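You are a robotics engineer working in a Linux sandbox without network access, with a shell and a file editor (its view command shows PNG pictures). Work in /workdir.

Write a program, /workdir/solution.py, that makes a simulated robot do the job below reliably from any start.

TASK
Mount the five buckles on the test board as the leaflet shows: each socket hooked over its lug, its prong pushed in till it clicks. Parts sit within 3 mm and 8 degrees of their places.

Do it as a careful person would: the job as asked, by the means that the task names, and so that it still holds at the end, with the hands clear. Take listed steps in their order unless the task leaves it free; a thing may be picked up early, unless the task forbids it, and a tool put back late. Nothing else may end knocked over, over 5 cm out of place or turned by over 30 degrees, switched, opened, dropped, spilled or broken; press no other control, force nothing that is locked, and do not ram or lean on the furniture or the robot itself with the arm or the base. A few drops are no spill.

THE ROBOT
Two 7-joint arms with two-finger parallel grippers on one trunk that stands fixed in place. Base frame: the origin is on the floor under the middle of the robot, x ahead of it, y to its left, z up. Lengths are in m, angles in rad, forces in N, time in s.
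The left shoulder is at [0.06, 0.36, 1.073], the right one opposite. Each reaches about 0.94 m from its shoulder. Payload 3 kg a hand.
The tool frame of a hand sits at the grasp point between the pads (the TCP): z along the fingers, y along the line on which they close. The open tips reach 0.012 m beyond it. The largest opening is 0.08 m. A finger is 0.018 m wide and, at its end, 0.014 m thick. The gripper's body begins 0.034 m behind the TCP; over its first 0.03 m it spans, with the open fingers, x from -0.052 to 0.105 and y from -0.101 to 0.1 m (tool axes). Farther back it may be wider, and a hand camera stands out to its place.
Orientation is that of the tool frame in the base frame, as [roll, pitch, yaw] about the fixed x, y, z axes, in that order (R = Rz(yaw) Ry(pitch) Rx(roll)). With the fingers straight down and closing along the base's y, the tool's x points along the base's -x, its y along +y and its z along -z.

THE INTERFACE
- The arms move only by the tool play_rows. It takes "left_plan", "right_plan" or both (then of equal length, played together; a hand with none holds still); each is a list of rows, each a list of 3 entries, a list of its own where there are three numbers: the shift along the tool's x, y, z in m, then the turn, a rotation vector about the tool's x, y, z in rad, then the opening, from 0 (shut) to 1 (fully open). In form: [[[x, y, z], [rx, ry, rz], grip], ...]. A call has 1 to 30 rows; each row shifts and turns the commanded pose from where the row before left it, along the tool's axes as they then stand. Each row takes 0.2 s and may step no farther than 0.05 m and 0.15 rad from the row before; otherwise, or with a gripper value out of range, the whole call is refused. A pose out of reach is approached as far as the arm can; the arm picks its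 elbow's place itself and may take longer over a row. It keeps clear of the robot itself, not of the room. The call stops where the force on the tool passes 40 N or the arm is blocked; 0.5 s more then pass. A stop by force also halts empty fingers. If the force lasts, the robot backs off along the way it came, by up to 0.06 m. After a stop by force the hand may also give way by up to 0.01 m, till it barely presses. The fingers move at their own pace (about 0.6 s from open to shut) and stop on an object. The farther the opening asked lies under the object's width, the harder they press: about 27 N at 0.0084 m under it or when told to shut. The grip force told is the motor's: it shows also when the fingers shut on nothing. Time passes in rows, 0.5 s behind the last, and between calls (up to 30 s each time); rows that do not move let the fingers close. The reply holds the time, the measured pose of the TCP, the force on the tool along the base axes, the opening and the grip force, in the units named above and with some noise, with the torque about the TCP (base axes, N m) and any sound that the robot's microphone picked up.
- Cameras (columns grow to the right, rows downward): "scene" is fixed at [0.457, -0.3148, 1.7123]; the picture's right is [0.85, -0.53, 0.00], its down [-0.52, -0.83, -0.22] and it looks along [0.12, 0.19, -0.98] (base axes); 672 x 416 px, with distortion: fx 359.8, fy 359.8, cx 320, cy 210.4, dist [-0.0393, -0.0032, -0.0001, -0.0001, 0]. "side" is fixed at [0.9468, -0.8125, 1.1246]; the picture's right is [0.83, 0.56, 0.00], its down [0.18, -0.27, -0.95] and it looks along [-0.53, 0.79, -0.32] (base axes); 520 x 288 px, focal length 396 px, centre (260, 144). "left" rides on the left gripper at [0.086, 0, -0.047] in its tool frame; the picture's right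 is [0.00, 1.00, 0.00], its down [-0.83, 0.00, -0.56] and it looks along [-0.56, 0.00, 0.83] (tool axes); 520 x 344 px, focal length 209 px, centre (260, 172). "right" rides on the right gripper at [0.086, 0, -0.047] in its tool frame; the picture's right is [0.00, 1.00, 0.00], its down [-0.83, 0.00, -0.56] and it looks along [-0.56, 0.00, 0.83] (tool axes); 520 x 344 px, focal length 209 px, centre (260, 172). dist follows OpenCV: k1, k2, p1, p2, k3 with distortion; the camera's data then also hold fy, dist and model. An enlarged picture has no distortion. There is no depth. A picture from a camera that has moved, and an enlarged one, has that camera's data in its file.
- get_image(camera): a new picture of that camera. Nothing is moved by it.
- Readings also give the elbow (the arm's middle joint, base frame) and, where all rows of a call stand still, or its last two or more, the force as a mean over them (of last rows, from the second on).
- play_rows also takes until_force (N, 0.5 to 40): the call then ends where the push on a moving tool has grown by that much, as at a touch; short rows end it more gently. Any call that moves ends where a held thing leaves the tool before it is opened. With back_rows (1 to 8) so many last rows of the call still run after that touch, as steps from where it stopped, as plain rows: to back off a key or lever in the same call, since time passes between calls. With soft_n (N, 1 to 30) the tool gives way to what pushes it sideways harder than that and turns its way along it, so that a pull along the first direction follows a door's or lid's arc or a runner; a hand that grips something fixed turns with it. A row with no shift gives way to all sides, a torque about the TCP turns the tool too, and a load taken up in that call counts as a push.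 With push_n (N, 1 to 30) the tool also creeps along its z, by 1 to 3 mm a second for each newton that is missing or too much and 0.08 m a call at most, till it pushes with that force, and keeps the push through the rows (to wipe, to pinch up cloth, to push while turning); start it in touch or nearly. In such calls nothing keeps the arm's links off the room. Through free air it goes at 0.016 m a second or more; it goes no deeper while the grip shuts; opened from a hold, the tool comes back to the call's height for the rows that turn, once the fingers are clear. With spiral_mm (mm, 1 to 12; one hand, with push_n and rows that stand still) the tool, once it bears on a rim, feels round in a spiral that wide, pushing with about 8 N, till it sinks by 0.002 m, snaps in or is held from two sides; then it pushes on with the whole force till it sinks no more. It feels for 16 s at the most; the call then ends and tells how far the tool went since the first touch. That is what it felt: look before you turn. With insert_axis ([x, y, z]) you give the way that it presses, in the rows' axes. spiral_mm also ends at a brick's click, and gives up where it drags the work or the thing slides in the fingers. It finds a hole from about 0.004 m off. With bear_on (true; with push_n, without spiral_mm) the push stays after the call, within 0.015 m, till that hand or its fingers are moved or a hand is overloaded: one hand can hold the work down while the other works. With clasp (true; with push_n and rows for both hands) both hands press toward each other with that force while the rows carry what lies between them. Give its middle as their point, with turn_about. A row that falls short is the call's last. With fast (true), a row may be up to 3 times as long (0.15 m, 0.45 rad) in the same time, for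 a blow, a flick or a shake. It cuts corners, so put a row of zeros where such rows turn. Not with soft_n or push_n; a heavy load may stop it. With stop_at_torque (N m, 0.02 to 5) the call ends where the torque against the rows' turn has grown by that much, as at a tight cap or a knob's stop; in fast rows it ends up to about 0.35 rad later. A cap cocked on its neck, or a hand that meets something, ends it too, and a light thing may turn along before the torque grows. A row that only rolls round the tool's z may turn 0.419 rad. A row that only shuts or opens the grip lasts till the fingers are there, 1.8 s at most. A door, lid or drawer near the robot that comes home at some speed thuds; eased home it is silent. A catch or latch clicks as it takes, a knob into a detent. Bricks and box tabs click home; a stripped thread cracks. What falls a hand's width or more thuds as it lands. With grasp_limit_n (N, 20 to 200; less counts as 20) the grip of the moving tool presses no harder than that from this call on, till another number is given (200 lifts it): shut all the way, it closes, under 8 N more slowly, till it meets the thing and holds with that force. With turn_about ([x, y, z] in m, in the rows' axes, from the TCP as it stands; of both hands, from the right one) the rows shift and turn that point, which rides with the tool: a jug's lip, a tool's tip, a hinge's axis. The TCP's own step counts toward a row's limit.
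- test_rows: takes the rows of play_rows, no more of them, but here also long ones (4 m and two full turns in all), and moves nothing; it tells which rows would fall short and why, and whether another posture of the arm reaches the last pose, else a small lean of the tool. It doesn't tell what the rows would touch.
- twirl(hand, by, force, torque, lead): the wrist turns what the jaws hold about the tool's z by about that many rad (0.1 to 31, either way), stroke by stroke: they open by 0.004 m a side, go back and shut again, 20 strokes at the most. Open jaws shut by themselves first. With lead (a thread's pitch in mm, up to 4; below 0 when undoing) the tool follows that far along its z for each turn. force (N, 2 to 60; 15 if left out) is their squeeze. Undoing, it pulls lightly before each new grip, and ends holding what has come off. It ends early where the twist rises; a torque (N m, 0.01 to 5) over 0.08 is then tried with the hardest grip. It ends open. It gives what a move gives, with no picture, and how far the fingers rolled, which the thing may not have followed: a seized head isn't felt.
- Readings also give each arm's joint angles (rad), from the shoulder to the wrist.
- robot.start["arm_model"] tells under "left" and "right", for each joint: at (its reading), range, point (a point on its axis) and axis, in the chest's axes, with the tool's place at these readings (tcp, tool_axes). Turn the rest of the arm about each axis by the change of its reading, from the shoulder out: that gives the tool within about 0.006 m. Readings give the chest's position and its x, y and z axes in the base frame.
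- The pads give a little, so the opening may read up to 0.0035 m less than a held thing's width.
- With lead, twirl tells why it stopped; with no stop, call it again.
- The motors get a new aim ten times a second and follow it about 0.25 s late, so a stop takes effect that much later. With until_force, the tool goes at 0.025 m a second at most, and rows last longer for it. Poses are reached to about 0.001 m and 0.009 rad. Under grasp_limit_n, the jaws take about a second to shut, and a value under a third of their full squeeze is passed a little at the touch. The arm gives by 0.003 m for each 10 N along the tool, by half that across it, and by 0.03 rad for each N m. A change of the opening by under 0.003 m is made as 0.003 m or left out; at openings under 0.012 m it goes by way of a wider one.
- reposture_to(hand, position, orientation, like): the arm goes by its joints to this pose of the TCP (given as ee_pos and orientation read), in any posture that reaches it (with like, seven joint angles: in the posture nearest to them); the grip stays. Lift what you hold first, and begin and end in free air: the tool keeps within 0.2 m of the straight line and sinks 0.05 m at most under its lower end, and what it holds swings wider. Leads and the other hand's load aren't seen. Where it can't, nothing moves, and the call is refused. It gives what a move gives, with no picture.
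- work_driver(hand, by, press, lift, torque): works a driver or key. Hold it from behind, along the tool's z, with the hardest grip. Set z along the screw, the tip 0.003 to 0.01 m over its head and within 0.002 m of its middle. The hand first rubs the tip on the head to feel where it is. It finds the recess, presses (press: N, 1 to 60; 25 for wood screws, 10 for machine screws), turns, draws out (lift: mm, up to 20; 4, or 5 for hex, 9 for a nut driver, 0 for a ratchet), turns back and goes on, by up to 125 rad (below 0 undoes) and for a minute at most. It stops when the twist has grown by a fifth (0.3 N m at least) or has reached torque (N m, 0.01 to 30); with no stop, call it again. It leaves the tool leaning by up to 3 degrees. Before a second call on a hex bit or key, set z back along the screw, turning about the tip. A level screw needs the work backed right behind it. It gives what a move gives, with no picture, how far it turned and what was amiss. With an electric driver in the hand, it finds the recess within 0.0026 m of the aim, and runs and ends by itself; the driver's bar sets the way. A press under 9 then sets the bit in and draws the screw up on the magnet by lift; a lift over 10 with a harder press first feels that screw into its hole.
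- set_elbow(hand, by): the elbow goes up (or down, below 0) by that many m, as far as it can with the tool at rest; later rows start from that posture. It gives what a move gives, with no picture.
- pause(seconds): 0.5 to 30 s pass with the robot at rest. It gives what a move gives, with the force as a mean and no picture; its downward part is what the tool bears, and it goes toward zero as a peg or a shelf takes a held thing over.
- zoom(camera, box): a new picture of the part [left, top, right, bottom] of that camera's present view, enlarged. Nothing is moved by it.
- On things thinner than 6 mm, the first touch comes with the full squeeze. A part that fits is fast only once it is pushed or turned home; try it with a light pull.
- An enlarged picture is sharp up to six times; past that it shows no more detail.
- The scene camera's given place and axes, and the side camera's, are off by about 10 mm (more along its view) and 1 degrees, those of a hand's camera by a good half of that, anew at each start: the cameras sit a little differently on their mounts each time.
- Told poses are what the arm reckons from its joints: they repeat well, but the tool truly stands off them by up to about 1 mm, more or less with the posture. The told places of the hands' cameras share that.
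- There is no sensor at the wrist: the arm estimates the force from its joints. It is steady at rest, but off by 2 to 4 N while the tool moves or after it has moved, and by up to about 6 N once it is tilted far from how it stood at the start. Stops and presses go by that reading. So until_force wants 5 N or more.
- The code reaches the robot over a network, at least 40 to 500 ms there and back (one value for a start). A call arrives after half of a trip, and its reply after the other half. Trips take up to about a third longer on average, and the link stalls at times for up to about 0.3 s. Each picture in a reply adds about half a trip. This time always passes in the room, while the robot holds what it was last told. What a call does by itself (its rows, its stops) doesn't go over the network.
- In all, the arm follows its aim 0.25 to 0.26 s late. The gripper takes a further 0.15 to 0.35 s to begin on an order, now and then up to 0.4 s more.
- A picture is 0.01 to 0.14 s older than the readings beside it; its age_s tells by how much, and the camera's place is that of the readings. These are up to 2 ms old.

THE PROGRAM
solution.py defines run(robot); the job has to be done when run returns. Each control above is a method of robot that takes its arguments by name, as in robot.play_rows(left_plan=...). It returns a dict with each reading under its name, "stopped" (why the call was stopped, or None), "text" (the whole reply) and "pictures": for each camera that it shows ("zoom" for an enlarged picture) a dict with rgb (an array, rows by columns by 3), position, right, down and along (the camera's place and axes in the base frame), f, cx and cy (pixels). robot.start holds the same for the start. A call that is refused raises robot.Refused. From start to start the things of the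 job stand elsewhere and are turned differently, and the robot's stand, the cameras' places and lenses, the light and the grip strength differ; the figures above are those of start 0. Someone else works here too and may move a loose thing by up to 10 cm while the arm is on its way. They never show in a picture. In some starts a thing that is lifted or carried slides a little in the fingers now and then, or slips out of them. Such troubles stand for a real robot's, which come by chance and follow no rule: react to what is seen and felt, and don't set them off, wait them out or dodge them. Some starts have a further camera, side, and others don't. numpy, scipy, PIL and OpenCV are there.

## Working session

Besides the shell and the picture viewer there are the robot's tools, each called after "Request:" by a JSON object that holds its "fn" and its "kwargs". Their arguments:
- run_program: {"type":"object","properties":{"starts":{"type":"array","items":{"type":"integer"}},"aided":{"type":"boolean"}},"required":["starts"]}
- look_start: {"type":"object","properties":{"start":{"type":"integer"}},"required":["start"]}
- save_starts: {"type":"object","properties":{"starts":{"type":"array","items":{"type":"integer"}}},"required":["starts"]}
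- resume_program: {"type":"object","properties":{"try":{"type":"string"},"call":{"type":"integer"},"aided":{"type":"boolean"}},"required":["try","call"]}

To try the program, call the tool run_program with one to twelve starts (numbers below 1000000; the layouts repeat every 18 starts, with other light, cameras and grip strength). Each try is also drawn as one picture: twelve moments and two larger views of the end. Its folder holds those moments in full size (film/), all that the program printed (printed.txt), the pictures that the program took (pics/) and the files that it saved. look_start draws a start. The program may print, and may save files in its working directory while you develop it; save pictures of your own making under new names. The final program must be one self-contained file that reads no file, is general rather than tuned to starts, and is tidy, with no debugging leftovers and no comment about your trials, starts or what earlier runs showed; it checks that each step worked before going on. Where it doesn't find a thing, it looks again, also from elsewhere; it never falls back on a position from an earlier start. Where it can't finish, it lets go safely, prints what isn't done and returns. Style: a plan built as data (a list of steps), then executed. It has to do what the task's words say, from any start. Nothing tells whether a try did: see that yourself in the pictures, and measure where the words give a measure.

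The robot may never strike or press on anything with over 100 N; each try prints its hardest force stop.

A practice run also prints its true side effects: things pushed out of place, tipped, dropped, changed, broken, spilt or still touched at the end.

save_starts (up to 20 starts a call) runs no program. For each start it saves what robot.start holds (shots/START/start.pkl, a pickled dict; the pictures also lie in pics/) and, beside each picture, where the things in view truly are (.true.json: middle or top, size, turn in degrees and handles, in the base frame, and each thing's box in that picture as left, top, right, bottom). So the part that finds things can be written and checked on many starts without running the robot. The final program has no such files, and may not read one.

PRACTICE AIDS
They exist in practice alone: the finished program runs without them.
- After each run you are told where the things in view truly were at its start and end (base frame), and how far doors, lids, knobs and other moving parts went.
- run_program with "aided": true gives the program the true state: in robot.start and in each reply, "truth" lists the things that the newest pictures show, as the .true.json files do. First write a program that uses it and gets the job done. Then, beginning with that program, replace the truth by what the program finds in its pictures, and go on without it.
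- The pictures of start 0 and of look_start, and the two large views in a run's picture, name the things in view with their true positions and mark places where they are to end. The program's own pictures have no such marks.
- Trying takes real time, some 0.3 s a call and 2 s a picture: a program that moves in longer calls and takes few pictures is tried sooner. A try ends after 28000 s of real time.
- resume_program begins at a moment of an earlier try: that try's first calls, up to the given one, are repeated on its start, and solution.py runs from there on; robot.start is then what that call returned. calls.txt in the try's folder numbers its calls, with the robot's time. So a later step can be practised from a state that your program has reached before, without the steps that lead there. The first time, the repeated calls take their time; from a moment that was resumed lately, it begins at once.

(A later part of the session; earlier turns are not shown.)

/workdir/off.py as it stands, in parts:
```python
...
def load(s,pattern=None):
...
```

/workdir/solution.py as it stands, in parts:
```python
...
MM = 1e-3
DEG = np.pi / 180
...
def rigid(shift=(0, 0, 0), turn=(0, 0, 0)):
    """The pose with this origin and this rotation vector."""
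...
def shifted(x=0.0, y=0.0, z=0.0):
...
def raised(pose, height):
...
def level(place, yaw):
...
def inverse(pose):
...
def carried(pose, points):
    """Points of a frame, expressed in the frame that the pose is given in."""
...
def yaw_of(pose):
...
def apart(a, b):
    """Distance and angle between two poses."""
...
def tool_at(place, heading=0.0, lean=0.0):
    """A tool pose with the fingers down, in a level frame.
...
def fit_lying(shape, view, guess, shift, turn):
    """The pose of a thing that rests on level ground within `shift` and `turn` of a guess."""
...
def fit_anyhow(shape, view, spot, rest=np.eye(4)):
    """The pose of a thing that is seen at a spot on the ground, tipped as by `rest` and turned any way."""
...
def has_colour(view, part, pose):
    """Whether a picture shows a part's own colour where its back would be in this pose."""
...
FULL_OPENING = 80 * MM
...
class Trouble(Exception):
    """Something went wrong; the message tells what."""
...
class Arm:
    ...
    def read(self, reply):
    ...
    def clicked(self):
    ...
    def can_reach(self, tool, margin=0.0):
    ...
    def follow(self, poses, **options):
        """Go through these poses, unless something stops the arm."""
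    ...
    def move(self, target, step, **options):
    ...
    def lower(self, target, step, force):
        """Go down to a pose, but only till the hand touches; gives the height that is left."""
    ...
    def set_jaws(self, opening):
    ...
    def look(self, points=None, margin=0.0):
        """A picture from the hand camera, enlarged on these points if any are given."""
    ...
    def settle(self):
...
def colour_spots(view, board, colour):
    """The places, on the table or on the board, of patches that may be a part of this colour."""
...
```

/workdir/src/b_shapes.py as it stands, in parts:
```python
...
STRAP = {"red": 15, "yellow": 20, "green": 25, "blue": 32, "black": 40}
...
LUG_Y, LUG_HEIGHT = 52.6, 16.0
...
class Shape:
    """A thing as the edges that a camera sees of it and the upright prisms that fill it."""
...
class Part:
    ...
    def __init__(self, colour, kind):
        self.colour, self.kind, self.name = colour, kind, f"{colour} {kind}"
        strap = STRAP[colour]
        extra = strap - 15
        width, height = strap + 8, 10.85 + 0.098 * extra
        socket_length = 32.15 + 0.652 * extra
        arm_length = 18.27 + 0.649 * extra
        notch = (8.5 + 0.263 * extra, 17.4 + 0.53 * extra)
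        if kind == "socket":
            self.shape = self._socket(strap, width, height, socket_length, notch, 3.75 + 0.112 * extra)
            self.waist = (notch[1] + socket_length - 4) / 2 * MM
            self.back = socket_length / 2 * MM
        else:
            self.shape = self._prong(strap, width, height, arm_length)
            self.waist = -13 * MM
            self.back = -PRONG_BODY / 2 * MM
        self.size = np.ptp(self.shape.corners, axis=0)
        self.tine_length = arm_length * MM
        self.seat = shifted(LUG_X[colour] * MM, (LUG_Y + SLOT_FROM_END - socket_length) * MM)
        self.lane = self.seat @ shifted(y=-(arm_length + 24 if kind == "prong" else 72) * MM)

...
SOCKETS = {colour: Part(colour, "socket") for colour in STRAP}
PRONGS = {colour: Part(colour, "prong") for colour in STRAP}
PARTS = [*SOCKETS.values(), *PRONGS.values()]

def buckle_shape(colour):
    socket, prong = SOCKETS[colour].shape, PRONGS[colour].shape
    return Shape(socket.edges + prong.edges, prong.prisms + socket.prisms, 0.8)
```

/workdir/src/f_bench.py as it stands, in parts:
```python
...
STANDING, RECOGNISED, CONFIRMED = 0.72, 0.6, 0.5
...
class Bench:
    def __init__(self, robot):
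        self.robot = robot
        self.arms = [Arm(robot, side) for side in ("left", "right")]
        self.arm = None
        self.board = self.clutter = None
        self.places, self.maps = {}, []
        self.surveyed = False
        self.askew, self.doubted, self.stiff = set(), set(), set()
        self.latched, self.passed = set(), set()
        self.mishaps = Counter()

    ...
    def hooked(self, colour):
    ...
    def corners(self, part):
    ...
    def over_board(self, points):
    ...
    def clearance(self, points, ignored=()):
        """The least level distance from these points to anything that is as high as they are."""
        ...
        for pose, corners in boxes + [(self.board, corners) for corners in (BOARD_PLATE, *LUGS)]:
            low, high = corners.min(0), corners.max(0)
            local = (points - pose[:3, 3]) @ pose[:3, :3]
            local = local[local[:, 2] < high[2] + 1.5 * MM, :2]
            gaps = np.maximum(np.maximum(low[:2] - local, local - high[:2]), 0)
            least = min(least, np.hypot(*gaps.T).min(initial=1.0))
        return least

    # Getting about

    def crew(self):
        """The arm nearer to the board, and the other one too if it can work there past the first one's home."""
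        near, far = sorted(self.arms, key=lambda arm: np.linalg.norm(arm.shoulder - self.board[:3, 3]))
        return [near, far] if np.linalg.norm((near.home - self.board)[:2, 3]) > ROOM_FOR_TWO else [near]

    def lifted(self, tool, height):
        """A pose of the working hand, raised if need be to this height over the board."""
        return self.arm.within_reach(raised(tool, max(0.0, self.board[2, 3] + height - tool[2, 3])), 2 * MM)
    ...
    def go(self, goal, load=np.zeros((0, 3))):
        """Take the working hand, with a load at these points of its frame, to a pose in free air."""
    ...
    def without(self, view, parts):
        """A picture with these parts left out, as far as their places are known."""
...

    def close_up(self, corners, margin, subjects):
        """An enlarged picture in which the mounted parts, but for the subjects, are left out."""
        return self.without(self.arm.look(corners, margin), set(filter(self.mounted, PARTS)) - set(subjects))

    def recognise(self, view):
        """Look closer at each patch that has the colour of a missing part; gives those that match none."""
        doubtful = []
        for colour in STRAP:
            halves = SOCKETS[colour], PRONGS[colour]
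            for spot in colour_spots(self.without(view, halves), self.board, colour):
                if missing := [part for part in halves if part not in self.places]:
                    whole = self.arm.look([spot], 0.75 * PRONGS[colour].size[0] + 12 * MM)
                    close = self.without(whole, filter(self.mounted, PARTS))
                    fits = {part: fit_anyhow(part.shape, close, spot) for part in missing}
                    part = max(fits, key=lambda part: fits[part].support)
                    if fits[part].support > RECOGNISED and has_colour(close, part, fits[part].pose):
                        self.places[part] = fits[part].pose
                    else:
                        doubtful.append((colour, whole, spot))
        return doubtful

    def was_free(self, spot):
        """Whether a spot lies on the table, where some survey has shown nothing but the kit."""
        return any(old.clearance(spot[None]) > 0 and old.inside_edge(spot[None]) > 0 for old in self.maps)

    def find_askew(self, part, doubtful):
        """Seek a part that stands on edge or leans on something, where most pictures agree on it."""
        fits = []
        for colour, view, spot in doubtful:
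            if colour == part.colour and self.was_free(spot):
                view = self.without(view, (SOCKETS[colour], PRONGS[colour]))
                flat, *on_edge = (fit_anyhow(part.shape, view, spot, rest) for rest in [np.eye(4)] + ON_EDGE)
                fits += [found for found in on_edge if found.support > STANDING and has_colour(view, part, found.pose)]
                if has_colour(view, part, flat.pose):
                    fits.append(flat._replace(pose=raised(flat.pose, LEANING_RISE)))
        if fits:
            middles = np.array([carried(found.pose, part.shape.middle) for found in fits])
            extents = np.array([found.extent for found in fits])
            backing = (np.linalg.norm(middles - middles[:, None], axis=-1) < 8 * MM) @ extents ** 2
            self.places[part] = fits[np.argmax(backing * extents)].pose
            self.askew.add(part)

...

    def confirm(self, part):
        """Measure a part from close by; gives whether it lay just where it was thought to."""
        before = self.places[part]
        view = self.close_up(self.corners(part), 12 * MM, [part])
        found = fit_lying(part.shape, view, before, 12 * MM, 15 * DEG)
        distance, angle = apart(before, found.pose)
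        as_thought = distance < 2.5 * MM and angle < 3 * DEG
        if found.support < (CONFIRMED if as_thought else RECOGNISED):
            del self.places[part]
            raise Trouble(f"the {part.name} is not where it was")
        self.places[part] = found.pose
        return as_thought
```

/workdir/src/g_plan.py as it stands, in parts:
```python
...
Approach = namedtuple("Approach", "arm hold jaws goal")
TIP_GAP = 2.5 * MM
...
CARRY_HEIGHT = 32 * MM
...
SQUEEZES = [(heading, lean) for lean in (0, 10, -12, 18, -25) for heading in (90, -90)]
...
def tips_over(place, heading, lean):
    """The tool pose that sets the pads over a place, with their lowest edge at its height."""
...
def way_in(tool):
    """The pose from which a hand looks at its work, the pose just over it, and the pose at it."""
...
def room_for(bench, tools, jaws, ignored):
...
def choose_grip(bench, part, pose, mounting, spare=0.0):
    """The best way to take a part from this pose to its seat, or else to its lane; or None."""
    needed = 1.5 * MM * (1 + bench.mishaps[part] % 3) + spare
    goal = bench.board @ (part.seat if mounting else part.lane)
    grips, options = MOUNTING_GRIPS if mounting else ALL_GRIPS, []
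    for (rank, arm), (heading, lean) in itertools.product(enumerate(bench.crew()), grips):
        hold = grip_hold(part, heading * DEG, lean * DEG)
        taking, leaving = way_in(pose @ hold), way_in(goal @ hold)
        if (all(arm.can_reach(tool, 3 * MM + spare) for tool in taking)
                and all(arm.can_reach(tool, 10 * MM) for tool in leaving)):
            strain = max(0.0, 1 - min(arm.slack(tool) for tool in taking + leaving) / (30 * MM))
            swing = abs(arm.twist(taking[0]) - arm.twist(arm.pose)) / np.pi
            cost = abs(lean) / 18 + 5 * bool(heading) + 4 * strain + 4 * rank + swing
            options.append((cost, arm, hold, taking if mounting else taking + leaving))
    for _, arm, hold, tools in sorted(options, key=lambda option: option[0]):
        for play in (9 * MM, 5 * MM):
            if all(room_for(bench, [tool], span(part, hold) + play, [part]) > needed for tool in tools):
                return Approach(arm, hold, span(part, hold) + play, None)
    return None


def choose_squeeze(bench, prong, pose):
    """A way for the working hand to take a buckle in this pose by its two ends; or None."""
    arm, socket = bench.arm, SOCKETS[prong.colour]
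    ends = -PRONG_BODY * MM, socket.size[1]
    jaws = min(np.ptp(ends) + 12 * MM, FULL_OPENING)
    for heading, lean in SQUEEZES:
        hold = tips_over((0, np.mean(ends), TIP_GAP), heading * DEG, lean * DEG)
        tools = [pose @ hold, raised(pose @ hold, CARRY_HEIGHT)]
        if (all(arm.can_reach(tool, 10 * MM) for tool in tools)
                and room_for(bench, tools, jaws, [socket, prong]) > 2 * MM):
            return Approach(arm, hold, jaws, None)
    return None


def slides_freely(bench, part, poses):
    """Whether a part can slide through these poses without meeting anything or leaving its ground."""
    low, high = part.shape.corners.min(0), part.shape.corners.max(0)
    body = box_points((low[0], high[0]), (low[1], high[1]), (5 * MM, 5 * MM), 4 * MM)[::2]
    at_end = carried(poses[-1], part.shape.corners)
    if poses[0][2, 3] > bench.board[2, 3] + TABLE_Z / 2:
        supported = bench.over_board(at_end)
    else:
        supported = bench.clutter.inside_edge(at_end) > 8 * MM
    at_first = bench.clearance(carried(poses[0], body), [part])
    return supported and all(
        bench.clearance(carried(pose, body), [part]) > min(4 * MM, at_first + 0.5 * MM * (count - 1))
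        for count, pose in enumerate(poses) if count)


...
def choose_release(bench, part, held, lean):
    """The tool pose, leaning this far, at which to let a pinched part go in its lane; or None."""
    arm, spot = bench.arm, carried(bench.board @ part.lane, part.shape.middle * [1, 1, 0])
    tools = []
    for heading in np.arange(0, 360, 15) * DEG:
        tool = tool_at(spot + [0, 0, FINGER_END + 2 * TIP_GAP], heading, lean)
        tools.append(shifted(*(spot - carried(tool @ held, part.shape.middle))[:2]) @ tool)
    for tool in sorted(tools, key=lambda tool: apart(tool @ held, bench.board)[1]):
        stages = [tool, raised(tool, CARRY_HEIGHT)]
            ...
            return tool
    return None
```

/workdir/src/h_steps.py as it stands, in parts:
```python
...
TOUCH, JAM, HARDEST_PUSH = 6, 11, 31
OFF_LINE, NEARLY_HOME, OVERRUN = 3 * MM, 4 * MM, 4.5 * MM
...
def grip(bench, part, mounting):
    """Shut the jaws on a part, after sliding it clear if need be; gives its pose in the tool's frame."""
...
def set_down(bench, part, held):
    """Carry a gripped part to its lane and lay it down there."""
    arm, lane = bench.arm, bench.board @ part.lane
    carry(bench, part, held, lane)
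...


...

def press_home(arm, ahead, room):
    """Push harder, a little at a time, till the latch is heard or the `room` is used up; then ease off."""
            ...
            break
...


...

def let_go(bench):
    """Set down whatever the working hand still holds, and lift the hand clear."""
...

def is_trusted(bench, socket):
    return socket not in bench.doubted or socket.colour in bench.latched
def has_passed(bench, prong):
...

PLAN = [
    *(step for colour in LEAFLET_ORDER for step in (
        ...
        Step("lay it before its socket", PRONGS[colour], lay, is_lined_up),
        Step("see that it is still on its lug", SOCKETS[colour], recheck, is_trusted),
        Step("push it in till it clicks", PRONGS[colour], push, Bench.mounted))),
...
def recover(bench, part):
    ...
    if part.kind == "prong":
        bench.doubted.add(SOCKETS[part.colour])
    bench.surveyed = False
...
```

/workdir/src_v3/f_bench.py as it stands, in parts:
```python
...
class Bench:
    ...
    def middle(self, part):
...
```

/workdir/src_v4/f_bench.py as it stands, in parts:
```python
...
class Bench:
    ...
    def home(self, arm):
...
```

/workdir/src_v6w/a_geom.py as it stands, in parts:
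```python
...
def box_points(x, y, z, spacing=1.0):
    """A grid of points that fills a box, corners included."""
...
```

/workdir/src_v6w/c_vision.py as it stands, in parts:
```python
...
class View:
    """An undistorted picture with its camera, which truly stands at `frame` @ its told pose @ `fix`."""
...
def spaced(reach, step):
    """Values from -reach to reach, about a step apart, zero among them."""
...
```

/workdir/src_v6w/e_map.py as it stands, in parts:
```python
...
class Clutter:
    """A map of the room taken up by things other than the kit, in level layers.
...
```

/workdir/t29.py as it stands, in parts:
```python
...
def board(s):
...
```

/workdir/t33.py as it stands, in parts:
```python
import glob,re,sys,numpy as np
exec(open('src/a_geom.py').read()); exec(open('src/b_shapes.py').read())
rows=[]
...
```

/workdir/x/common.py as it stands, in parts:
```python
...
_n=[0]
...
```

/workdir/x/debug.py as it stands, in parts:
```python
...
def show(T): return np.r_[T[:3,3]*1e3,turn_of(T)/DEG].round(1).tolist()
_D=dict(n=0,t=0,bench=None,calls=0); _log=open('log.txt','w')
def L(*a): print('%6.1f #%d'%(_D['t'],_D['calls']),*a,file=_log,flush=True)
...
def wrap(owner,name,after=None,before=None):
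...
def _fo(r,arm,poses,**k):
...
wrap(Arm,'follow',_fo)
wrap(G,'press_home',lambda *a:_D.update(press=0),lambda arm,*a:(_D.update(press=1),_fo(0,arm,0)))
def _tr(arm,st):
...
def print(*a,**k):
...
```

```bash
cd /workdir && python3 - <<'E'
def sub(f,a,b):
    s=open(f).read(); assert s.count(a)==1,(f,a,s.count(a)); open(f,'w').write(s.replace(a,b))
sub('src/b_shapes.py','''def buckle_shape(colour):
    socket, prong = SOCKETS[colour].shape, PRONGS[colour].shape
    return Shape(socket.edges + prong.edges, prong.prisms + socket.prisms, 0.8)
''','')
s=open('src/b_shapes.py').read().rstrip('\n')+'''
HALVES = {colour: (SOCKETS[colour], PRONGS[colour]) for colour in STRAP}
BUCKLES = {colour: Shape(socket.shape.edges + prong.shape.edges, prong.shape.prisms + socket.shape.prisms, 0.8)
           for colour, (socket, prong) in HALVES.items()}
'''
open('src/b_shapes.py','w').write(s)

f='src/f_bench.py'
sub(f,'''        self.askew, self.doubted, self.stiff = set(), set(), set()
        self.latched, self.passed = set(), set()
''','''        self.askew, self.stiff, self.latched = set(), set(), set()
        self.to_inspect = set(PRONGS.values())
''')
s=open(f).read()
a=s.index('    def close_up'); b=s.index('    def was_free')
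s=s[:a]+'''    def recognise(self, view):
        """Look closer at each patch that has the colour of a missing part; gives those that match none."""
        doubtful = []
        for colour, halves in HALVES.items():
            for spot in colour_spots(self.without(view, halves), self.board, colour):
                if shapes := {(part,): part.shape for part in halves if part not in self.places}:
                    if colour in self.latched:
                        shapes[halves] = BUCKLES[colour]
                    whole = self.arm.look([spot], 0.75 * PRONGS[colour].size[0] + 12 * MM)
                    close = self.without(whole, filter(self.mounted, PARTS))
                    fits = {parts: fit_anyhow(shape, close, spot) for parts, shape in shapes.items()}
                    parts, found = max(fits.items(), key=lambda item: item[1].support)
                    if found.support > RECOGNISED and has_colour(close, parts[0], found.pose):
                        self.places.update(dict.fromkeys(parts, found.pose))
                        if parts != halves:
                            self.latched.discard(colour)
                    else:
                        doubtful.append((colour, whole, spot))
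        return doubtful

'''+s[b:]
s=s.replace("view = self.without(view, (SOCKETS[colour], PRONGS[colour]))","view = self.without(view, HALVES[colour])")
a=s.index('    def confirm')
s=s[:a]+'''    def confirm(self, part):
        """Measure a part, or the shut buckle that it is in, from close by; gives whether it lay as thought."""
        before, shut = self.places[part], part.colour in self.latched
        parts, shape = (HALVES[part.colour], BUCKLES[part.colour]) if shut else ((part,), part.shape)
        view = self.arm.look(carried(before, shape.corners), 12 * MM)
        view = self.without(view, set(filter(self.mounted, PARTS)) - set(parts))
        found = fit_lying(shape, view, before, 12 * MM, 15 * DEG)
        distance, angle = apart(before, found.pose)
        as_thought = distance < 2.5 * MM and angle < 3 * DEG
        if found.support < (CONFIRMED if as_thought else RECOGNISED):
            self.places = {other: pose for other, pose in self.places.items() if other not in parts}
            raise Trouble(f"the {part.name} is not where it was")
        self.places.update(dict.fromkeys(parts, found.pose))
        return as_thought
'''
open(f,'w').write(s)

f='src/g_plan.py'
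s=open(f).read()
a=s.index('def choose_squeeze'); b=s.index('def slides_freely')
s=s[:a]+'''def choose_squeeze(bench, colour, pose):
    """A way for the working hand to take a buckle in this pose by its two ends; or None."""
    arm, shape = bench.arm, BUCKLES[colour]
    jaws = min(np.ptp(shape.corners[:, 1]) + 12 * MM, FULL_OPENING)
    for heading, lean in SQUEEZES:
        hold = tips_over((0, shape.middle[1], TIP_GAP), heading * DEG, lean * DEG)
        tools = [pose @ hold, raised(pose @ hold, CARRY_HEIGHT)]
        if (all(arm.can_reach(tool, 10 * MM) for tool in tools)
                and room_for(bench, tools, jaws, HALVES[colour]) > 2 * MM):
            return Approach(arm, hold, jaws, None)
    return None


'''+s[b:]
open(f,'w').write(s)

f='src/h_steps.py'
s=open(f).read()
a=s.index('def press_home'); b=s.index('def let_go')
s=s[:a]+'''class Stroke:
    """The way of a gripped prong into its socket, just clear of the board.

    At the `gate` its tines are just short of the mouth; at `home` it has drawn the socket straight.
    """

    def __init__(self, bench, prong, held):
        self.arm, self.held = bench.arm, held
        socket, yaw = bench.places[SOCKETS[prong.colour]], yaw_of(bench.board)
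        to_lug = shifted(y=LUG_Y * MM - prong.seat[1, 3])
        self.gate = level(socket[:3, 3], yaw) @ shifted(y=-prong.tine_length - 5 * MM)
        self.home = level((socket @ to_lug)[:3, 3], yaw) @ inverse(to_lug)
        self.ahead = self.home[:3, 1]

    def past(self, pose):
        return (self.arm.pose @ self.held - pose)[:3, 3] @ self.ahead

    def is_in_line(self):
        return abs((self.arm.pose @ self.held - self.home)[:3, 3] @ self.home[:3, 0]) < OFF_LINE

    def is_in(self):
        return self.is_in_line() and self.past(self.home) > -NEARLY_HOME

    def bring(self, pose):
        self.arm.move(raised(pose, 0.5 * MM) @ inverse(self.held), 2.5 * MM, until_force=JAM)

    def pull(self, distance, step, force):
        self.arm.move(rigid(-distance * self.ahead) @ self.arm.pose, step, until_force=force)

    def draw_out(self):
        self.pull(max(self.past(self.gate), 0.0), 2.5 * MM, JAM)

    def holds_a_pull(self):
        self.pull(8 * MM, 1 * MM, TOUCH)
        return bool(self.arm.stopped)

    def enter(self):
        """Go in as far as a light push will take the prong; gives whether it is in with all its tines."""
        if not self.is_in_line():
            self.draw_out()
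        if self.past(self.gate) < 3 * MM:
            self.bring(self.gate)
        before = -np.inf
        while before + 2 * MM < self.past(self.home) < -NEARLY_HOME:
            before = self.past(self.home)
            self.bring(self.home)
        return self.is_in()

    def press(self):
        """Push harder, a little at a time, till the latch is heard or the board gives way; gives whether it took."""
        arm, ahead = self.arm, self.ahead
        at_rest = arm.force - (arm.force @ ahead) * ahead
        for _ in range(12):
            if arm.clicked() or -arm.force @ ahead > HARDEST_PUSH or self.past(self.home) > OVERRUN:
                break
            aside = arm.force - (arm.force @ ahead) * ahead - at_rest
            arm.follow([rigid(1.5 * MM * ahead + 0.1 * MM * aside) @ arm.pose])
        for _ in range(4):
            if -arm.force @ ahead < 3:
                break
            arm.move(rigid(0.25 * MM * (arm.force - at_rest)) @ arm.pose, 3 * MM)
        return arm.clicked() or self.holds_a_pull()


def lift_off(arm):
    arm.set_jaws(arm.opening + 9 * MM)
    arm.move(raised(arm.pose, 22 * MM), 6 * MM)


def squeeze(bench, pose, approach):
    """Shut a buckle end to end between the jaws, which spares the board the push; gives whether it clicked."""
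    arm, tool = approach.arm, pose @ approach.hold
    lift_off(arm)
    arm.jaws = approach.jaws
    bench.go(raised(tool, CARRY_HEIGHT))
    arm.settle()
    if arm.lower(tool, 3 * MM, TOUCH + 2) < 2.5 * MM:
        arm.set_jaws(0.0)
        arm.settle()
    return arm.clicked()


def push(bench, prong):
    """Bring a prong into its socket and press till it clicks; one that has proved too stiff for that is squeezed."""
    stroke = Stroke(bench, prong, grip(bench, prong, mounting=True))
    bench.arm.heard = ""
    if not (stroke.is_in() and stroke.holds_a_pull()):
        if not stroke.enter():
            stroke.draw_out()
            raise Trouble(f"the {prong.name} catches on its socket")
        if prong in bench.stiff and (approach := choose_squeeze(bench, prong.colour, stroke.home)):
            bench.stiff.discard(prong)
            if not squeeze(bench, stroke.home, approach):
                raise Trouble(f"the {prong.name} did not click in the squeeze")
        elif not stroke.press():
            bench.stiff.add(prong)
            stroke.draw_out()
            raise Trouble(f"the {prong.name} did not click")
    lift_off(bench.arm)
    bench.places[prong] = stroke.home
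    bench.latched.add(prong.colour)
    inspect(bench, prong)


def inspect(bench, part):
    """See that a socket, or a shut buckle, is on its lug."""
    bench.go(way_in(bench.board @ part.seat @ tool_at((0, 5 * MM, 20 * MM), 0, 10 * DEG))[0])
    bench.confirm(part)
    if not bench.hooked(part.colour):
        raise Trouble(f"the {part.name} is off its place")


def sign_off(bench, part):
    inspect(bench, part)
    bench.to_inspect.discard(part)


'''+s[b:]
a=s.index('def is_trusted'); b=s.index('PLAN = [')
s=s[:a]+'''def has_passed(bench, part):
    return part not in bench.to_inspect


'''+s[b:]
s=s.replace('SOCKETS[colour], recheck, is_trusted)','SOCKETS[colour], sign_off, has_passed)').replace('bench.doubted.add','bench.to_inspect.add')
open(f,'w').write(s)

f='x/debug.py'
sub(f,"wrap(G,'press_home',lambda *a:_D.update(press=0),lambda arm,*a:(_D.update(press=1),_fo(0,arm,0)))","wrap(Stroke,'press',lambda *a:_D.update(press=0),lambda s:(_D.update(press=1),_fo(0,s.arm,0)))\nwrap(Stroke,'holds_a_pull',lambda r,s:L('   PULL',r,(s.arm.force@s.ahead).round(1),(s.past(s.home)*1e3).round(1)))\nwrap(G,'choose_squeeze',lambda r,b,c,pose:L('  SQUEEZE',c,r and (show(r.hold@inverse(tool_at((0,0,0)))),r.jaws)))\nwrap(Bench,'check_board',lambda r,b,v:L('board now',show(b.board)))")
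E
cat > x/mishaps.py <<'E'
_ph=Stroke.press; _n=[0]
def _press(s):
    arm,ahead=s.arm,s.ahead
    _n[0]+=1
    if _n[0]==1: L('FORCED no press'); return s.holds_a_pull()
    if _n[0] in (3,4):
        L('FORCED shove'); start=arm.pose
        for _ in range(25):
            if (arm.pose-start)[:3,3]@ahead>(7 if _n[0]==3 else 4.5)*MM or -arm.force@ahead>34: break
            arm.follow([rigid(1.5*MM*ahead)@arm.pose]); L('  shove',((arm.pose-start)[:3,3]@ahead*1e3).round(1),(arm.force@ahead).round(1))
    return _ph(s)
Stroke.press=_press
def _fake(r,b):
    if not _D.get('faked'):
        _D['faked']=1; b.places[SOCKETS['blue']]=b.board@SOCKETS['blue'].seat; L('FORCED blue socket believed hooked')
wrap(Bench,'survey',_fake)
E
grep -n "close_up\|buckle_shape\|doubted\|passed" src/*.py; awk 'length>120{print FILENAME": "FNR}' src/*.py; python3 build.py x/debug.py x/mishaps.py; python3 -m pyflakes solution.py 2>/dev/null | head
```

```text
src/h_steps.py:327:def has_passed(bench, part):
src/h_steps.py:339:        Step("see that it is still on its lug", SOCKETS[colour], sign_off, has_passed),
src/h_steps.py:341:    *(Step("see that its buckle still holds", PRONGS[colour], sign_off, has_passed) for colour in STRAP)]
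1891 lines
```

Request:
{"fn": "run_program", "kwargs": {"starts": [1009,1014,1025]}}

```text
start 1009: the program ran to its end; ended at 792 s after 541 calls; force stops 0; side effects: none; picture: runs/055_start1009/film.png
truly, at the start (base frame, m): buckle socket middle [0.372, 0.009, 0.726], turned -3.0 degrees; buckle socket middle [0.437, -0.066, 0.726], turned -56.0 degrees; buckle socket middle [0.593, 0.265, 0.726], turned -60.0 degrees; buckle socket middle [0.533, -0.086, 0.726], turned -63.0 degrees; buckle socket middle [0.446, 0.108, 0.727], turned -24.0 degrees; buckle prong middle [0.704, -0.227, 0.726], turned -78.0 degrees; buckle prong middle [0.569, -0.18, 0.726], turned -51.0 degrees; buckle prong middle [0.755, -0.275, 0.726], turned -29.0 degrees; buckle prong middle [0.855, -0.139, 0.726], turned -24.0 degrees; buckle prong middle [0.801, -0.209, 0.727], turned -63.0 degrees; leaflet middle [0.854, 0.124, 0.853], turned -40.0 degrees; test board middle [0.651, -0.007, 0.736], turned -45.0 degrees; bearing block middle [0.781, -0.357, 0.743], turned -39.0 degrees; bearing block middle [0.827, -0.311, 0.743], turned -31.0 degrees; bearing block middle [0.824, -0.4, 0.743], turned -54.0 degrees
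truly, at the end (base frame, m): buckle socket middle [0.594, 0.117, 0.742], turned -44.0 degrees; buckle socket middle [0.63, 0.079, 0.742], turned -44.0 degrees; buckle socket middle [0.67, 0.037, 0.742], turned -45.0 degrees; buckle socket middle [0.713, -0.009, 0.742], turned -46.0 degrees; buckle socket middle [0.762, -0.061, 0.743], turned -45.0 degrees; buckle prong middle [0.581, 0.104, 0.742], turned -44.0 degrees; buckle prong middle [0.617, 0.065, 0.742], turned -44.0 degrees; buckle prong middle [0.656, 0.024, 0.742], turned -45.0 degrees; buckle prong middle [0.699, -0.022, 0.742], turned -46.0 degrees; buckle prong middle [0.748, -0.074, 0.743], turned -45.0 degrees

start 1014: the program ran to its end; ended at 742 s after 476 calls; force stops 0; side effects: none; picture: runs/055_start1014/film.png
truly, at the start (base frame, m): buckle socket middle [0.308, -0.125, 0.726], turned -51.0 degrees; buckle socket middle [0.385, -0.164, 0.726], turned -65.0 degrees; buckle socket middle [0.491, 0.04, 0.726], turned -59.0 degrees; buckle socket middle [0.437, -0.242, 0.726], turned -67.0 degrees; buckle socket middle [0.411, 0.002, 0.727], turned -75.0 degrees; buckle prong middle [0.532, -0.343, 0.726], turned -34.0 degrees; buckle prong middle [0.51, -0.278, 0.726], turned -36.0 degrees; buckle prong middle [0.608, -0.384, 0.726], turned -34.0 degrees; buckle prong middle [0.768, -0.257, 0.726], turned -40.0 degrees; buckle prong middle [0.713, -0.34, 0.727], turned -41.0 degrees; leaflet middle [0.749, 0.05, 0.853], turned -41.0 degrees; test board middle [0.58, -0.148, 0.736], turned -45.0 degrees; bearing block middle [0.711, -0.499, 0.743], turned -39.0 degrees; bearing block middle [0.757, -0.453, 0.743], turned -31.0 degrees; light switch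 rocker middle [0.766, 0.2, 1.193], turned to 7.0 degrees (shut -7.0, open 7.0); bearing block middle [0.753, -0.541, 0.743], turned -54.0 degrees
truly, at the end (base frame, m): buckle socket middle [0.524, -0.024, 0.742], turned -45.0 degrees; buckle socket middle [0.559, -0.062, 0.742], turned -45.0 degrees; buckle socket middle [0.599, -0.105, 0.742], turned -45.0 degrees; buckle socket middle [0.642, -0.151, 0.742], turned -46.0 degrees; buckle socket middle [0.69, -0.204, 0.743], turned -45.0 degrees; buckle prong middle [0.511, -0.037, 0.742], turned -45.0 degrees; buckle prong middle [0.546, -0.076, 0.742], turned -45.0 degrees; buckle prong middle [0.586, -0.118, 0.742], turned -45.0 degrees; buckle prong middle [0.628, -0.164, 0.742], turned -46.0 degrees; buckle prong middle [0.676, -0.217, 0.743], turned -45.0 degrees; door lever middle [0.538, 0.483, 1.021], turned to -0.0 degrees (shut 0.0, open 40.0); door middle [0.334, 0.687, 0.999], turned to 0.0 degrees (shut 0.0, open 100.0); light switch rocker middle [0.766, 0.2, 1.193], turned to 7.0 degrees (shut -7.0, open 7.0)
truly, parts that move: light switch rocker turns from -7 (shut) to 7 (open) degrees: 7 at the start, 7 to 7 on the way, 7 at the end; door lever turns from 0 (shut) to 40 (open) degrees: -0 at the start, -0 to -0 on the way, -0 at the end; door turns from 0 (shut) to 100 (open) degrees: 0 at the start, 0 to 0 on the way, 0 at the end

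start 1025: the program ran to its end; ended at 1869 s after 1236 calls; force stops 0; side effects: none; picture: runs/055_start1025/film.png
truly, at the start (base frame, m): buckle socket middle [0.276, 0.139, 0.726], turned 23.0 degrees; buckle socket middle [0.369, 0.166, 0.726], turned 8.0 degrees; buckle socket middle [0.294, 0.347, 0.726], turned -6.0 degrees; buckle socket middle [0.474, 0.14, 0.726], turned 20.0 degrees; buckle socket middle [0.303, 0.282, 0.727], turned -1.0 degrees; buckle prong middle [0.722, 0.171, 0.726], turned -1.0 degrees; buckle prong middle [0.577, 0.142, 0.726], turned 14.0 degrees; buckle prong middle [0.773, 0.159, 0.726], turned -3.0 degrees; buckle prong middle [0.784, 0.372, 0.726], turned -15.0 degrees; buckle prong middle [0.757, 0.258, 0.727], turned -17.0 degrees; light switch rocker middle [0.4, 0.684, 1.193], turned to 7.0 degrees (shut -7.0, open 7.0); leaflet middle [0.561, 0.563, 0.853], turned 3.0 degrees; bearing block middle [0.855, 0.15, 0.743], turned 6.0 degrees; test board middle [0.515, 0.305, 0.736], turned 0.0 degrees; bearing block middle [0.855, 0.215, 0.743], turned 14.0 degrees; bearing block middle [0.915, 0.15, 0.743], turned -9.0 degrees
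truly, at the end (base frame, m): buckle socket middle [0.387, 0.355, 0.742], turned 0.0 degrees; buckle socket middle [0.44, 0.352, 0.742], turned 0.0 degrees; buckle socket middle [0.497, 0.351, 0.742], turned 0.0 degrees; buckle socket middle [0.561, 0.348, 0.742], turned 0.0 degrees; buckle socket middle [0.632, 0.346, 0.743], turned 1.0 degrees; buckle prong middle [0.387, 0.336, 0.742], turned 0.0 degrees; buckle prong middle [0.44, 0.334, 0.742], turned 0.0 degrees; buckle prong middle [0.497, 0.332, 0.742], turned 0.0 degrees; buckle prong middle [0.561, 0.329, 0.742], turned 0.0 degrees; buckle prong middle [0.632, 0.327, 0.743], turned 1.0 degrees; light switch rocker middle [0.4, 0.684, 1.193], turned to 7.0 degrees (shut -7.0, open 7.0); leaflet middle [0.561, 0.563, 0.853], turned 3.0 degrees; test board middle [0.515, 0.311, 0.736], turned 0.0 degrees
truly, parts that move: light switch rocker turns from -7 (shut) to 7 (open) degrees: 7 at the start, 7 to 7 on the way, 7 at the end; door lever turns from 0 (shut) to 40 (open) degrees: -0 at the start, -0 to -0 on the way, -0 at the end
```

```bash
cd /workdir && for r in runs/055_start1009 runs/055_start1014; do echo == $r; grep -E "FORCED|PRINT|buckle moved|anyhow buckle|board now|SQUEEZE|PULL" $r/log.txt | awk '/FORCED no/{p=1} p' | cut -c1-130 | head -n -5; done; r=runs/055_start1025; echo == $r; grep -E "FORCED|PRINT|anyhow buckle|board now|SQUEEZE|PULL|STEP" $r/log.txt | awk '/FORCED no/{p=1} p' | cut -c1-140 | head -90
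```

```text
== runs/055_start1009
 289.7 #191 FORCED no press
 292.1 #192    PULL False 1.9 -8.0
 294.5 #193 PRINT green prong, push it in till it clicks: the green prong did not click
 305.2 #200 board now [650.9, -7.0, 734.9, 0.0, 0.0, -45.0]
 343.1 #231   SQUEEZE green ([0.0, 7.8, 15.5, 0.0, 0.0, 90.0], np.float64(0.07372000000000001))
 368.4 #242   lying buckle moved [0.5, -0.3, 0.0, 0.0, 0.0, -0.0] at [-17.7, 21.8, -0.0, 0.0, 0.0, -0.0] 0.92 ov 43
 418.1 #279   lying buckle moved [0.2, -0.3, 0.0, -0.0, -0.0, 0.3] at [-75.4, 24.8, 0.0, -0.0, -0.0, 0.3] 0.92 ov 48
 456.7 #304 FORCED shove
 472.2 #321   lying buckle moved [0.9, 4.3, 0.0, 0.0, -0.0, -0.0] at [-127.3, 32.0, -0.0, 0.0, -0.0, -0.0] 0.93 ov 53
 472.2 #321 PRINT red prong, push it in till it clicks: the red prong is off its place
 479.4 #326 board now [652.2, -5.5, 734.9, 0.0, -0.0, -45.9]
 479.4 #327   anyhow buckle [-127.9, 28.0, 0.0, 0.0, -0.0, 1.0] 0.91 ov 56
 505.1 #347   lying buckle moved [0.4, -0.3, 0.0, 0.0, -0.0, -0.1] at [-127.5, 27.6, 0.0, 0.0, -0.0, 0.8] 0.92 ov 60
 547.8 #372 FORCED shove
 561.6 #387   lying buckle moved [0.8, 4.5, 0.0, 0.0, -0.0, 0.9] at [116.9, 16.5, 0.0, 0.0, -0.0, 0.9] 0.84 ov 65
 561.6 #387 PRINT black prong, push it in till it clicks: the black prong is off its place
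 568.9 #392 board now [654.0, -3.9, 734.9, 0.0, -0.0, -45.0]
 568.9 #395   anyhow buckle [116.6, 12.0, 0.0, 0.0, -0.0, 0.1] 0.83 ov 70
 593.1 #412   lying buckle moved [0.4, 0.2, 0.0, 0.0, -0.0, -0.1] at [117.0, 12.2, 0.0, 0.0, -0.0, -0.0] 0.84 ov 71
 642.5 #442    PULL False 0.5 -2.7
 645.6 #443 PRINT blue prong, push it in till it clicks: the blue prong did not click
 656.3 #450 board now [654.0, -3.9, 734.9, 0.0, -0.0, -45.0]
 679.8 #469 PRINT blue socket, see that it is still on its lug: the blue socket is not where it was
 686.4 #474 board now [654.0, -3.9, 734.9, 0.0, -0.0, -45.0]
 748.7 #519   SQUEEZE blue ([0.0, 10.1, 15.5, 0.0, 0.0, 90.0], np.float64(0.07828399999999999))
 774.4 #530   lying buckle moved [0.3, 0.2, 0.0, 0.0, -0.0, -0.8] at [45.7, 17.2, 0.0, 0.0, 0.0, -0.8] 0.89 ov 87
== runs/055_start1014
 246.9 #151 FORCED no press
 249.3 #152    PULL False -1.3 -7.2
 252.0 #153 PRINT green prong, push it in till it clicks: the green prong did not click
 263.5 #160 board now [579.5, -149.5, 735.4, 0.0, 0.0, -45.1]
 312.6 #195   SQUEEZE green ([0.0, 7.8, 15.5, 0.0, 0.0, 90.0], np.float64(0.07372000000000001))
 339.9 #206   lying buckle moved [0.1, 0.2, 0.0, 0.0, -0.0, 0.2] at [-18.0, 21.9, -0.0, 0.0, -0.0, 0.2] 0.90 ov 44
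 397.1 #245   lying buckle moved [0.3, -0.0, 0.0, 0.0, 0.0, 0.2] at [-75.9, 25.1, 0.0, 0.0, 0.0, 0.2] 0.92 ov 49
 438.9 #270 FORCED shove
 457.8 #288   lying buckle moved [0.8, 4.7, -0.0, 0.0, -0.0, -0.1] at [-127.2, 33.0, -0.0, 0.0, -0.0, -0.1] 0.95 ov 54
 457.8 #288 PRINT red prong, push it in till it clicks: the red prong is off its place
 465.7 #293 board now [581.2, -147.8, 735.4, 0.0, -0.0, -46.0]
 465.7 #294   anyhow buckle [-127.9, 28.4, -0.0, -0.0, -0.0, 0.9] 0.92 ov 57
 499.5 #317   lying buckle moved [0.2, -0.2, 0.0, 0.0, -0.0, -0.0] at [-127.7, 28.2, 0.0, 0.0, -0.0, 0.9] 0.97 ov 64
 543.3 #342 FORCED shove
 560.6 #358   lying buckle moved [0.8, 2.9, 0.0, 0.0, -0.0, 0.6] at [116.5, 14.4, -0.0, 0.0, -0.0, 0.6] 0.84 ov 69
 564.6 #361 PRINT blue prong, lay it before its socket: the blue prong is not where it was
 573.4 #366 board now [582.1, -147.2, 735.4, -0.0, -0.0, -45.6]
 631.7 #405 PRINT blue socket, see that it is still on its lug: the blue socket is not where it was
 639.2 #410 board now [582.1, -147.2, 735.4, -0.0, -0.0, -45.6]
 724.2 #465   lying buckle moved [-0.1, 0.9, 0.0, 0.0, -0.0, -0.1] at [45.3, 17.6, -0.0, 0.0, 0.0, -0.1] 0.90 ov 86
== runs/055_start1025
 328.7 #222 FORCED no press
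 331.1 #223    PULL False 1.0 -7.9
 333.5 #224 PRINT green prong, push it in till it clicks: the green prong did not click
 339.5 #228 STEP ('green socket', 'see that it is still on its lug', 0)
 344.5 #231 board now [516.0, 304.1, 735.4, 0.0, 0.0, -0.1]
 368.4 #254 STEP ('green socket', 'see that it is still on its lug', 1)
 373.4 #256 STEP ('green prong', 'push it in till it clicks', 1)
 384.8 #264   SQUEEZE green ([0.0, 7.8, 15.5, 0.0, 0.0, 90.0], np.float64(0.07372000000000001))
 420.8 #277 STEP ('yellow prong', 'lay it before its socket', 0)
 446.5 #294 STEP ('yellow prong', 'push it in till it clicks', 0)
 472.1 #313 STEP ('red prong', 'lay it before its socket', 0)
 498.1 #330 STEP ('red prong', 'push it in till it clicks', 0)
 514.2 #339 FORCED shove
 529.0 #356 PRINT red prong, push it in till it clicks: the red prong is off its place
 531.2 #358 STEP ('red socket', 'lay it where the jaws have room', 1)
 540.3 #362 board now [515.9, 306.8, 735.4, -0.0, -0.0, -1.3]
 540.3 #363   anyhow buckle [-128.2, 28.2, -0.0, 0.0, -0.0, 0.2] 0.92 ov 68
 562.3 #382 STEP ('red socket', 'see that it is still on its lug', 0)
 569.8 #384 STEP ('black prong', 'lay it before its socket', 0)
 596.5 #402 STEP ('black prong', 'push it in till it clicks', 0)
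 614.0 #411 FORCED shove
 631.4 #431 PRINT black prong, push it in till it clicks: the black prong is off its place
 633.5 #433 STEP ('black socket', 'lay it where the jaws have room', 1)
 638.4 #436 board now [516.2, 309.5, 735.4, -0.0, 0.0, -0.2]
 638.4 #439   anyhow buckle [-155.9, -234.5, -16.0, 0.0, 0.0, -179.9] 0.21 ov 83
 638.4 #440   anyhow buckle [116.7, 12.1, -0.0, 0.0, 0.0, 0.2] 0.79 ov 86
 660.1 #455 STEP ('black socket', 'see that it is still on its lug', 0)
 664.5 #457 STEP ('blue prong', 'lay it before its socket', 0)
 690.7 #474 STEP ('blue prong', 'push it in till it clicks', 0)
 711.8 #487    PULL False 1.0 -3.0
 715.0 #488 PRINT blue prong, push it in till it clicks: the blue prong did not click
 721.0 #492 STEP ('blue socket', 'see that it is still on its lug', 0)
 726.1 #495 board now [516.2, 309.5, 735.4, -0.0, 0.0, -0.2]
 748.8 #513 STEP ('blue socket', 'see that it is still on its lug', 1)
 753.6 #515 PRINT blue socket, see that it is still on its lug: the blue socket is not where it was
 755.7 #517 STEP ('blue socket', 'lay it where the jaws have room', 0)
 760.5 #520 board now [516.2, 309.5, 735.4, -0.0, 0.0, -0.2]
 780.4 #537 STEP ('blue socket', 'lay it where the jaws have room', 1)
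 805.5 #553 PRINT blue socket, lay it where the jaws have room: the blue socket is not where it was
 807.7 #555 STEP ('blue socket', 'get it to lie flat', 0)
 814.3 #558 board now [516.2, 309.5, 735.4, -0.0, 0.0, -0.2]
 852.7 #595 STEP ('blue socket', 'get it to lie flat', 1)
 888.9 #606 STEP ('blue socket', 'lay it where the jaws have room', 2)
 893.8 #609 board now [516.2, 309.5, 735.4, -0.0, 0.0, -0.2]
 933.8 #647 STEP ('blue socket', 'lay it where the jaws have room', 3)
 933.8 #647 PRINT blue socket, lay it where the jaws have room: the blue socket cannot be got at
 945.9 #649 STEP ('blue socket', 'lay it where the jaws have room', 4)
 949.0 #652 board now [516.2, 309.5, 735.4, -0.0, 0.0, -0.2]
 988.2 #689 STEP ('blue socket', 'lay it where the jaws have room', 5)
1003.0 #692 PRINT blue socket, lay it where the jaws have room: the blue socket is not where it was
1005.1 #694 STEP ('blue socket', 'get it to lie flat', 2)
1009.7 #697 board now [516.2, 309.5, 735.4, -0.0, 0.0, -0.2]
1051.2 #737 STEP ('blue socket', 'get it to lie flat', 3)
1085.2 #747 STEP ('blue socket', 'lay it where the jaws have room', 6)
1089.8 #750 board now [516.2, 309.5, 735.4, -0.0, 0.0, -0.2]
1135.7 #793 STEP ('blue socket', 'hook it over its lug', 0)
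1157.0 #796 PRINT blue socket, hook it over its lug: the blue socket is not where it was
1159.2 #798 STEP ('blue socket', 'lay it where the jaws have room', 7)
1163.6 #801 board now [516.2, 309.5, 735.4, -0.0, 0.0, -0.2]
1207.4 #843 STEP ('blue socket', 'hook it over its lug', 1)
1229.6 #846 PRINT blue socket, hook it over its lug: the blue socket is not where it was
1231.7 #848 STEP ('blue socket', 'get it to lie flat', 4)
1236.4 #851 board now [516.2, 309.5, 735.4, -0.0, 0.0, -0.2]
1280.8 #892 STEP ('blue socket', 'get it to lie flat', 5)
1318.3 #902 STEP ('blue socket', 'lay it where the jaws have room', 8)
1325.5 #906 board now [516.2, 309.5, 735.4, -0.0, 0.0, -0.2]
1364.2 #939 STEP ('blue socket', 'hook it over its lug', 2)
1371.1 #942 PRINT blue socket, hook it over its lug: the blue socket is not where it was
1373.2 #944 STEP ('blue socket', 'lay it where the jaws have room', 9)
1377.7 #947 board now [516.2, 309.5, 735.4, -0.0, 0.0, -0.2]
1414.6 #980 STEP ('red prong', 'see that its buckle still holds', 0)
1422.5 #982 STEP ('yellow prong', 'see that its buckle still holds', 0)
1424.4 #984 STEP ('green prong', 'see that its buckle still holds', 0)
1426.3 #986 STEP ('black prong', 'see that its buckle still holds', 0)
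1428.8 #988 STEP None
1428.8 #988 STEP ('blue socket', 'lay it where the jaws have room', 0)
1428.8 #988 PRINT blue socket, lay it where the jaws have room: the blue socket cannot be got at
1431.4 #990 STEP ('blue socket', 'get it to lie flat', 0)
1439.8 #994 board now [516.2, 309.5, 735.4, -0.0, 0.0, -0.2]
1476.9 #1027 STEP ('blue socket', 'get it to lie flat', 1)
1505.5 #1038 STEP ('blue socket', 'lay it where the jaws have room', 1)
1511.8 #1041 board now [516.2, 309.5, 735.4, -0.0, 0.0, -0.2]
1551.6 #1079 STEP ('blue socket', 'get it to lie flat', 2)
1574.6 #1083 PRINT blue socket, get it to lie flat: there is no room for the blue socket in its lane
1580.8 #1087 STEP ('blue socket', 'lay it where the jaws have room', 2)
1586.8 #1090 board now [516.2, 309.5, 735.4, -0.0, 0.0, -0.2]
1628.1 #1129 STEP ('blue socket', 'get it to lie flat', 3)
1685.0 #1139 STEP ('blue socket', 'lay it where the jaws have room', 3)
1692.5 #1143 board now [516.2, 309.5, 735.4, -0.0, 0.0, -0.2]
1713.0 #1160 STEP ('blue socket', 'hook it over its lug', 0)
```

```bash
cd /workdir && python3 - <<'E'
def sub(f,a,b):
    s=open(f).read(); assert s.count(a)==1,(f,a,s.count(a)); open(f,'w').write(s.replace(a,b))
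sub('src/b_shapes.py','''        self.tine_length = arm_length * MM
''','''        self.section = box_points(*self.shape.corners[[0, -1], :2].T, (5 * MM, 5 * MM), 4 * MM)[::2]
        self.tine_length = arm_length * MM
''')
sub('src/g_plan.py','''    low, high = part.shape.corners.min(0), part.shape.corners.max(0)
    body = box_points((low[0], high[0]), (low[1], high[1]), (5 * MM, 5 * MM), 4 * MM)[::2]
''','')
s=open('src/g_plan.py').read()
s=s.replace('carried(poses[0], body)','carried(poses[0], part.section)').replace('''        bench.clearance(carried(pose, body), [part])''','''        bench.clearance(carried(pose, part.section), [part])''')
s=s.replace("goal = bench.board @ (part.seat if mounting else part.lane)","goal = bench.board @ part.seat if mounting else bench.lane(part)")
s=s.replace("carried(bench.board @ part.lane, part.shape.middle * [1, 1, 0])","carried(bench.lane(part), part.shape.middle * [1, 1, 0])")
s=s.replace("apart(tool @ held, bench.board)[1]","apart(tool @ held, bench.board)[1]")
open('src/g_plan.py','w').write(s)
sub('src/h_steps.py',"arm, lane = bench.arm, bench.board @ part.lane","arm, lane = bench.arm, bench.lane(part)")
sub('src/f_bench.py','''    # Getting about
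''','''    def lane(self, part):
        """The pose in which to lay a part before its lug; a socket goes beside anything that lies there."""
        for shift in sorted(spaced(0.15, 0.01), key=abs) if part.kind == "socket" else ():
            pose = self.board @ shifted(x=shift) @ part.lane
            section = carried(pose, part.section)
            if self.over_board(section) and self.clearance(section, [part]) > 22 * MM:
                return pose
        return self.board @ part.lane

    # Getting about
''')
E
grep -n "\.lane\|body" src/[f-h]*.py; awk 'length>120{print FILENAME": "FNR}' src/*.py; cat > t35.py <<'E'
import glob,pickle,sys
for f in sorted(glob.glob('src/[a-g]_*.py')): exec(open(f).read())
def mk(d):
    v=View.__new__(View); v.__dict__.update(d); v.rgb=v.rgb.astype(np.float32); return v
p=SOCKETS['red']; print(p.section.min(0),p.section.max(0),p.shape.corners.min(0),p.shape.corners.max(0),len(p.section))
for run in sorted(sum((glob.glob('runs/%s_*'%a) for a in sys.argv[1:]),[])):
    m=pickle.load(open(f'{run}/map1.pkl','rb'))
    b=Bench.__new__(Bench); b.board=m['board']; b.places={p:m['places'][p.name] for p in PARTS if p.name in m['places']}
    b.clutter=Clutter(b.board,[mk(v) for v in m['views']],m['kit'])
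    out=[]
    for c in ("green", "yellow", "red", "black", "blue"):
        s=SOCKETS[c]; lane=b.lane(s); out.append((round((inverse(b.board@s.lane)@lane)[0,3]*1e3),round(b.clearance(carried(b.board@s.lane,s.section),[s])*1e3)))
        b.places[s]=b.board@s.seat
    print(run,out)
E
python3 t35.py 043 044
```

```text
src/f_bench.py:75:            pose = self.board @ shifted(x=shift) @ part.lane
src/f_bench.py:79:        return self.board @ part.lane
src/g_plan.py:56:    goal = bench.board @ part.seat if mounting else bench.lane(part)
src/g_plan.py:130:    points, body = carried(pose, part.shape.points), carried(pose, (0, part.back, part.shape.middle[2]))
src/g_plan.py:131:    ground = bench.board[2, 3] + (0 if bench.over_board(body) else TABLE_Z)
src/g_plan.py:136:        frame = level(body, heading) @ shifted(y=aside)
src/g_plan.py:157:    arm, spot = bench.arm, carried(bench.lane(part), part.shape.middle * [1, 1, 0])
src/h_steps.py:102:    arm, lane = bench.arm, bench.lane(part)
src/h_steps.py:323:    stages = [prong.lane] + between(prong.lane, prong.seat, 3 * MM, 1)
[-0.0115  0.      0.005 ] [0.0115  0.03215 0.005  ] [-0.0115  0.      0.    ] [0.0115  0.03215 0.01085] 70
runs/043_start1017 [(0, 62), (0, 43), (0, 45), (0, 62), (0, 36)]
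runs/043_start1018 [(0, 62), (0, 43), (0, 45), (0, 62), (0, 36)]
runs/043_start1019 [(0, 62), (0, 43), (0, 45), (0, 62), (0, 36)]
runs/043_start1020 [(0, 62), (0, 43), (0, 45), (0, 62), (0, 36)]
runs/043_start1021 [(0, 62), (0, 43), (0, 45), (0, 62), (0, 36)]
runs/043_start1022 [(0, 62), (0, 43), (0, 45), (0, 62), (0, 36)]
runs/043_start1023 [(0, 62), (0, 43), (0, 45), (0, 62), (0, 36)]
runs/043_start1024 [(0, 62), (0, 43), (0, 45), (0, 62), (0, 36)]
runs/043_start1025 [(0, 62), (0, 43), (0, 45), (0, 62), (0, 36)]
runs/043_start2000 [(0, 62), (0, 43), (0, 45), (0, 62), (0, 36)]
runs/043_start2001 [(0, 62), (0, 43), (0, 45), (0, 62), (0, 36)]
runs/043_start2002 [(0, 62), (0, 43), (0, 45), (0, 62), (0, 36)]
runs/044_start3001 [(0, 62), (0, 43), (0, 45), (0, 62), (0, 36)]
runs/044_start3002 [(0, 62), (0, 43), (0, 45), (0, 62), (0, 36)]
runs/044_start3003 [(0, 62), (0, 43), (0, 45), (0, 62), (0, 36)]
runs/044_start3004 [(0, 62), (0, 43), (0, 45), (0, 62), (0, 36)]
runs/044_start3005 [(0, 62), (0, 43), (0, 45), (0, 62), (0, 36)]
runs/044_start3006 [(0, 62), (0, 43), (0, 45), (0, 62), (0, 36)]
runs/044_start3007 [(0, 62), (0, 43), (0, 45), (0, 62), (0, 36)]
runs/044_start3008 [(0, 62), (0, 43), (0, 45), (0, 62), (0, 36)]
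runs/044_start3009 [(0, 62), (0, 43), (0, 45), (0, 62), (0, 36)]
runs/044_start3010 [(0, 62), (0, 43), (0, 45), (0, 62), (0, 36)]
runs/044_start3011 [(0, 62), (0, 43), (0, 45), (0, 62), (0, 36)]
runs/044_start3012 [(0, 62), (0, 43), (0, 45), (0, 62), (0, 36)]
```

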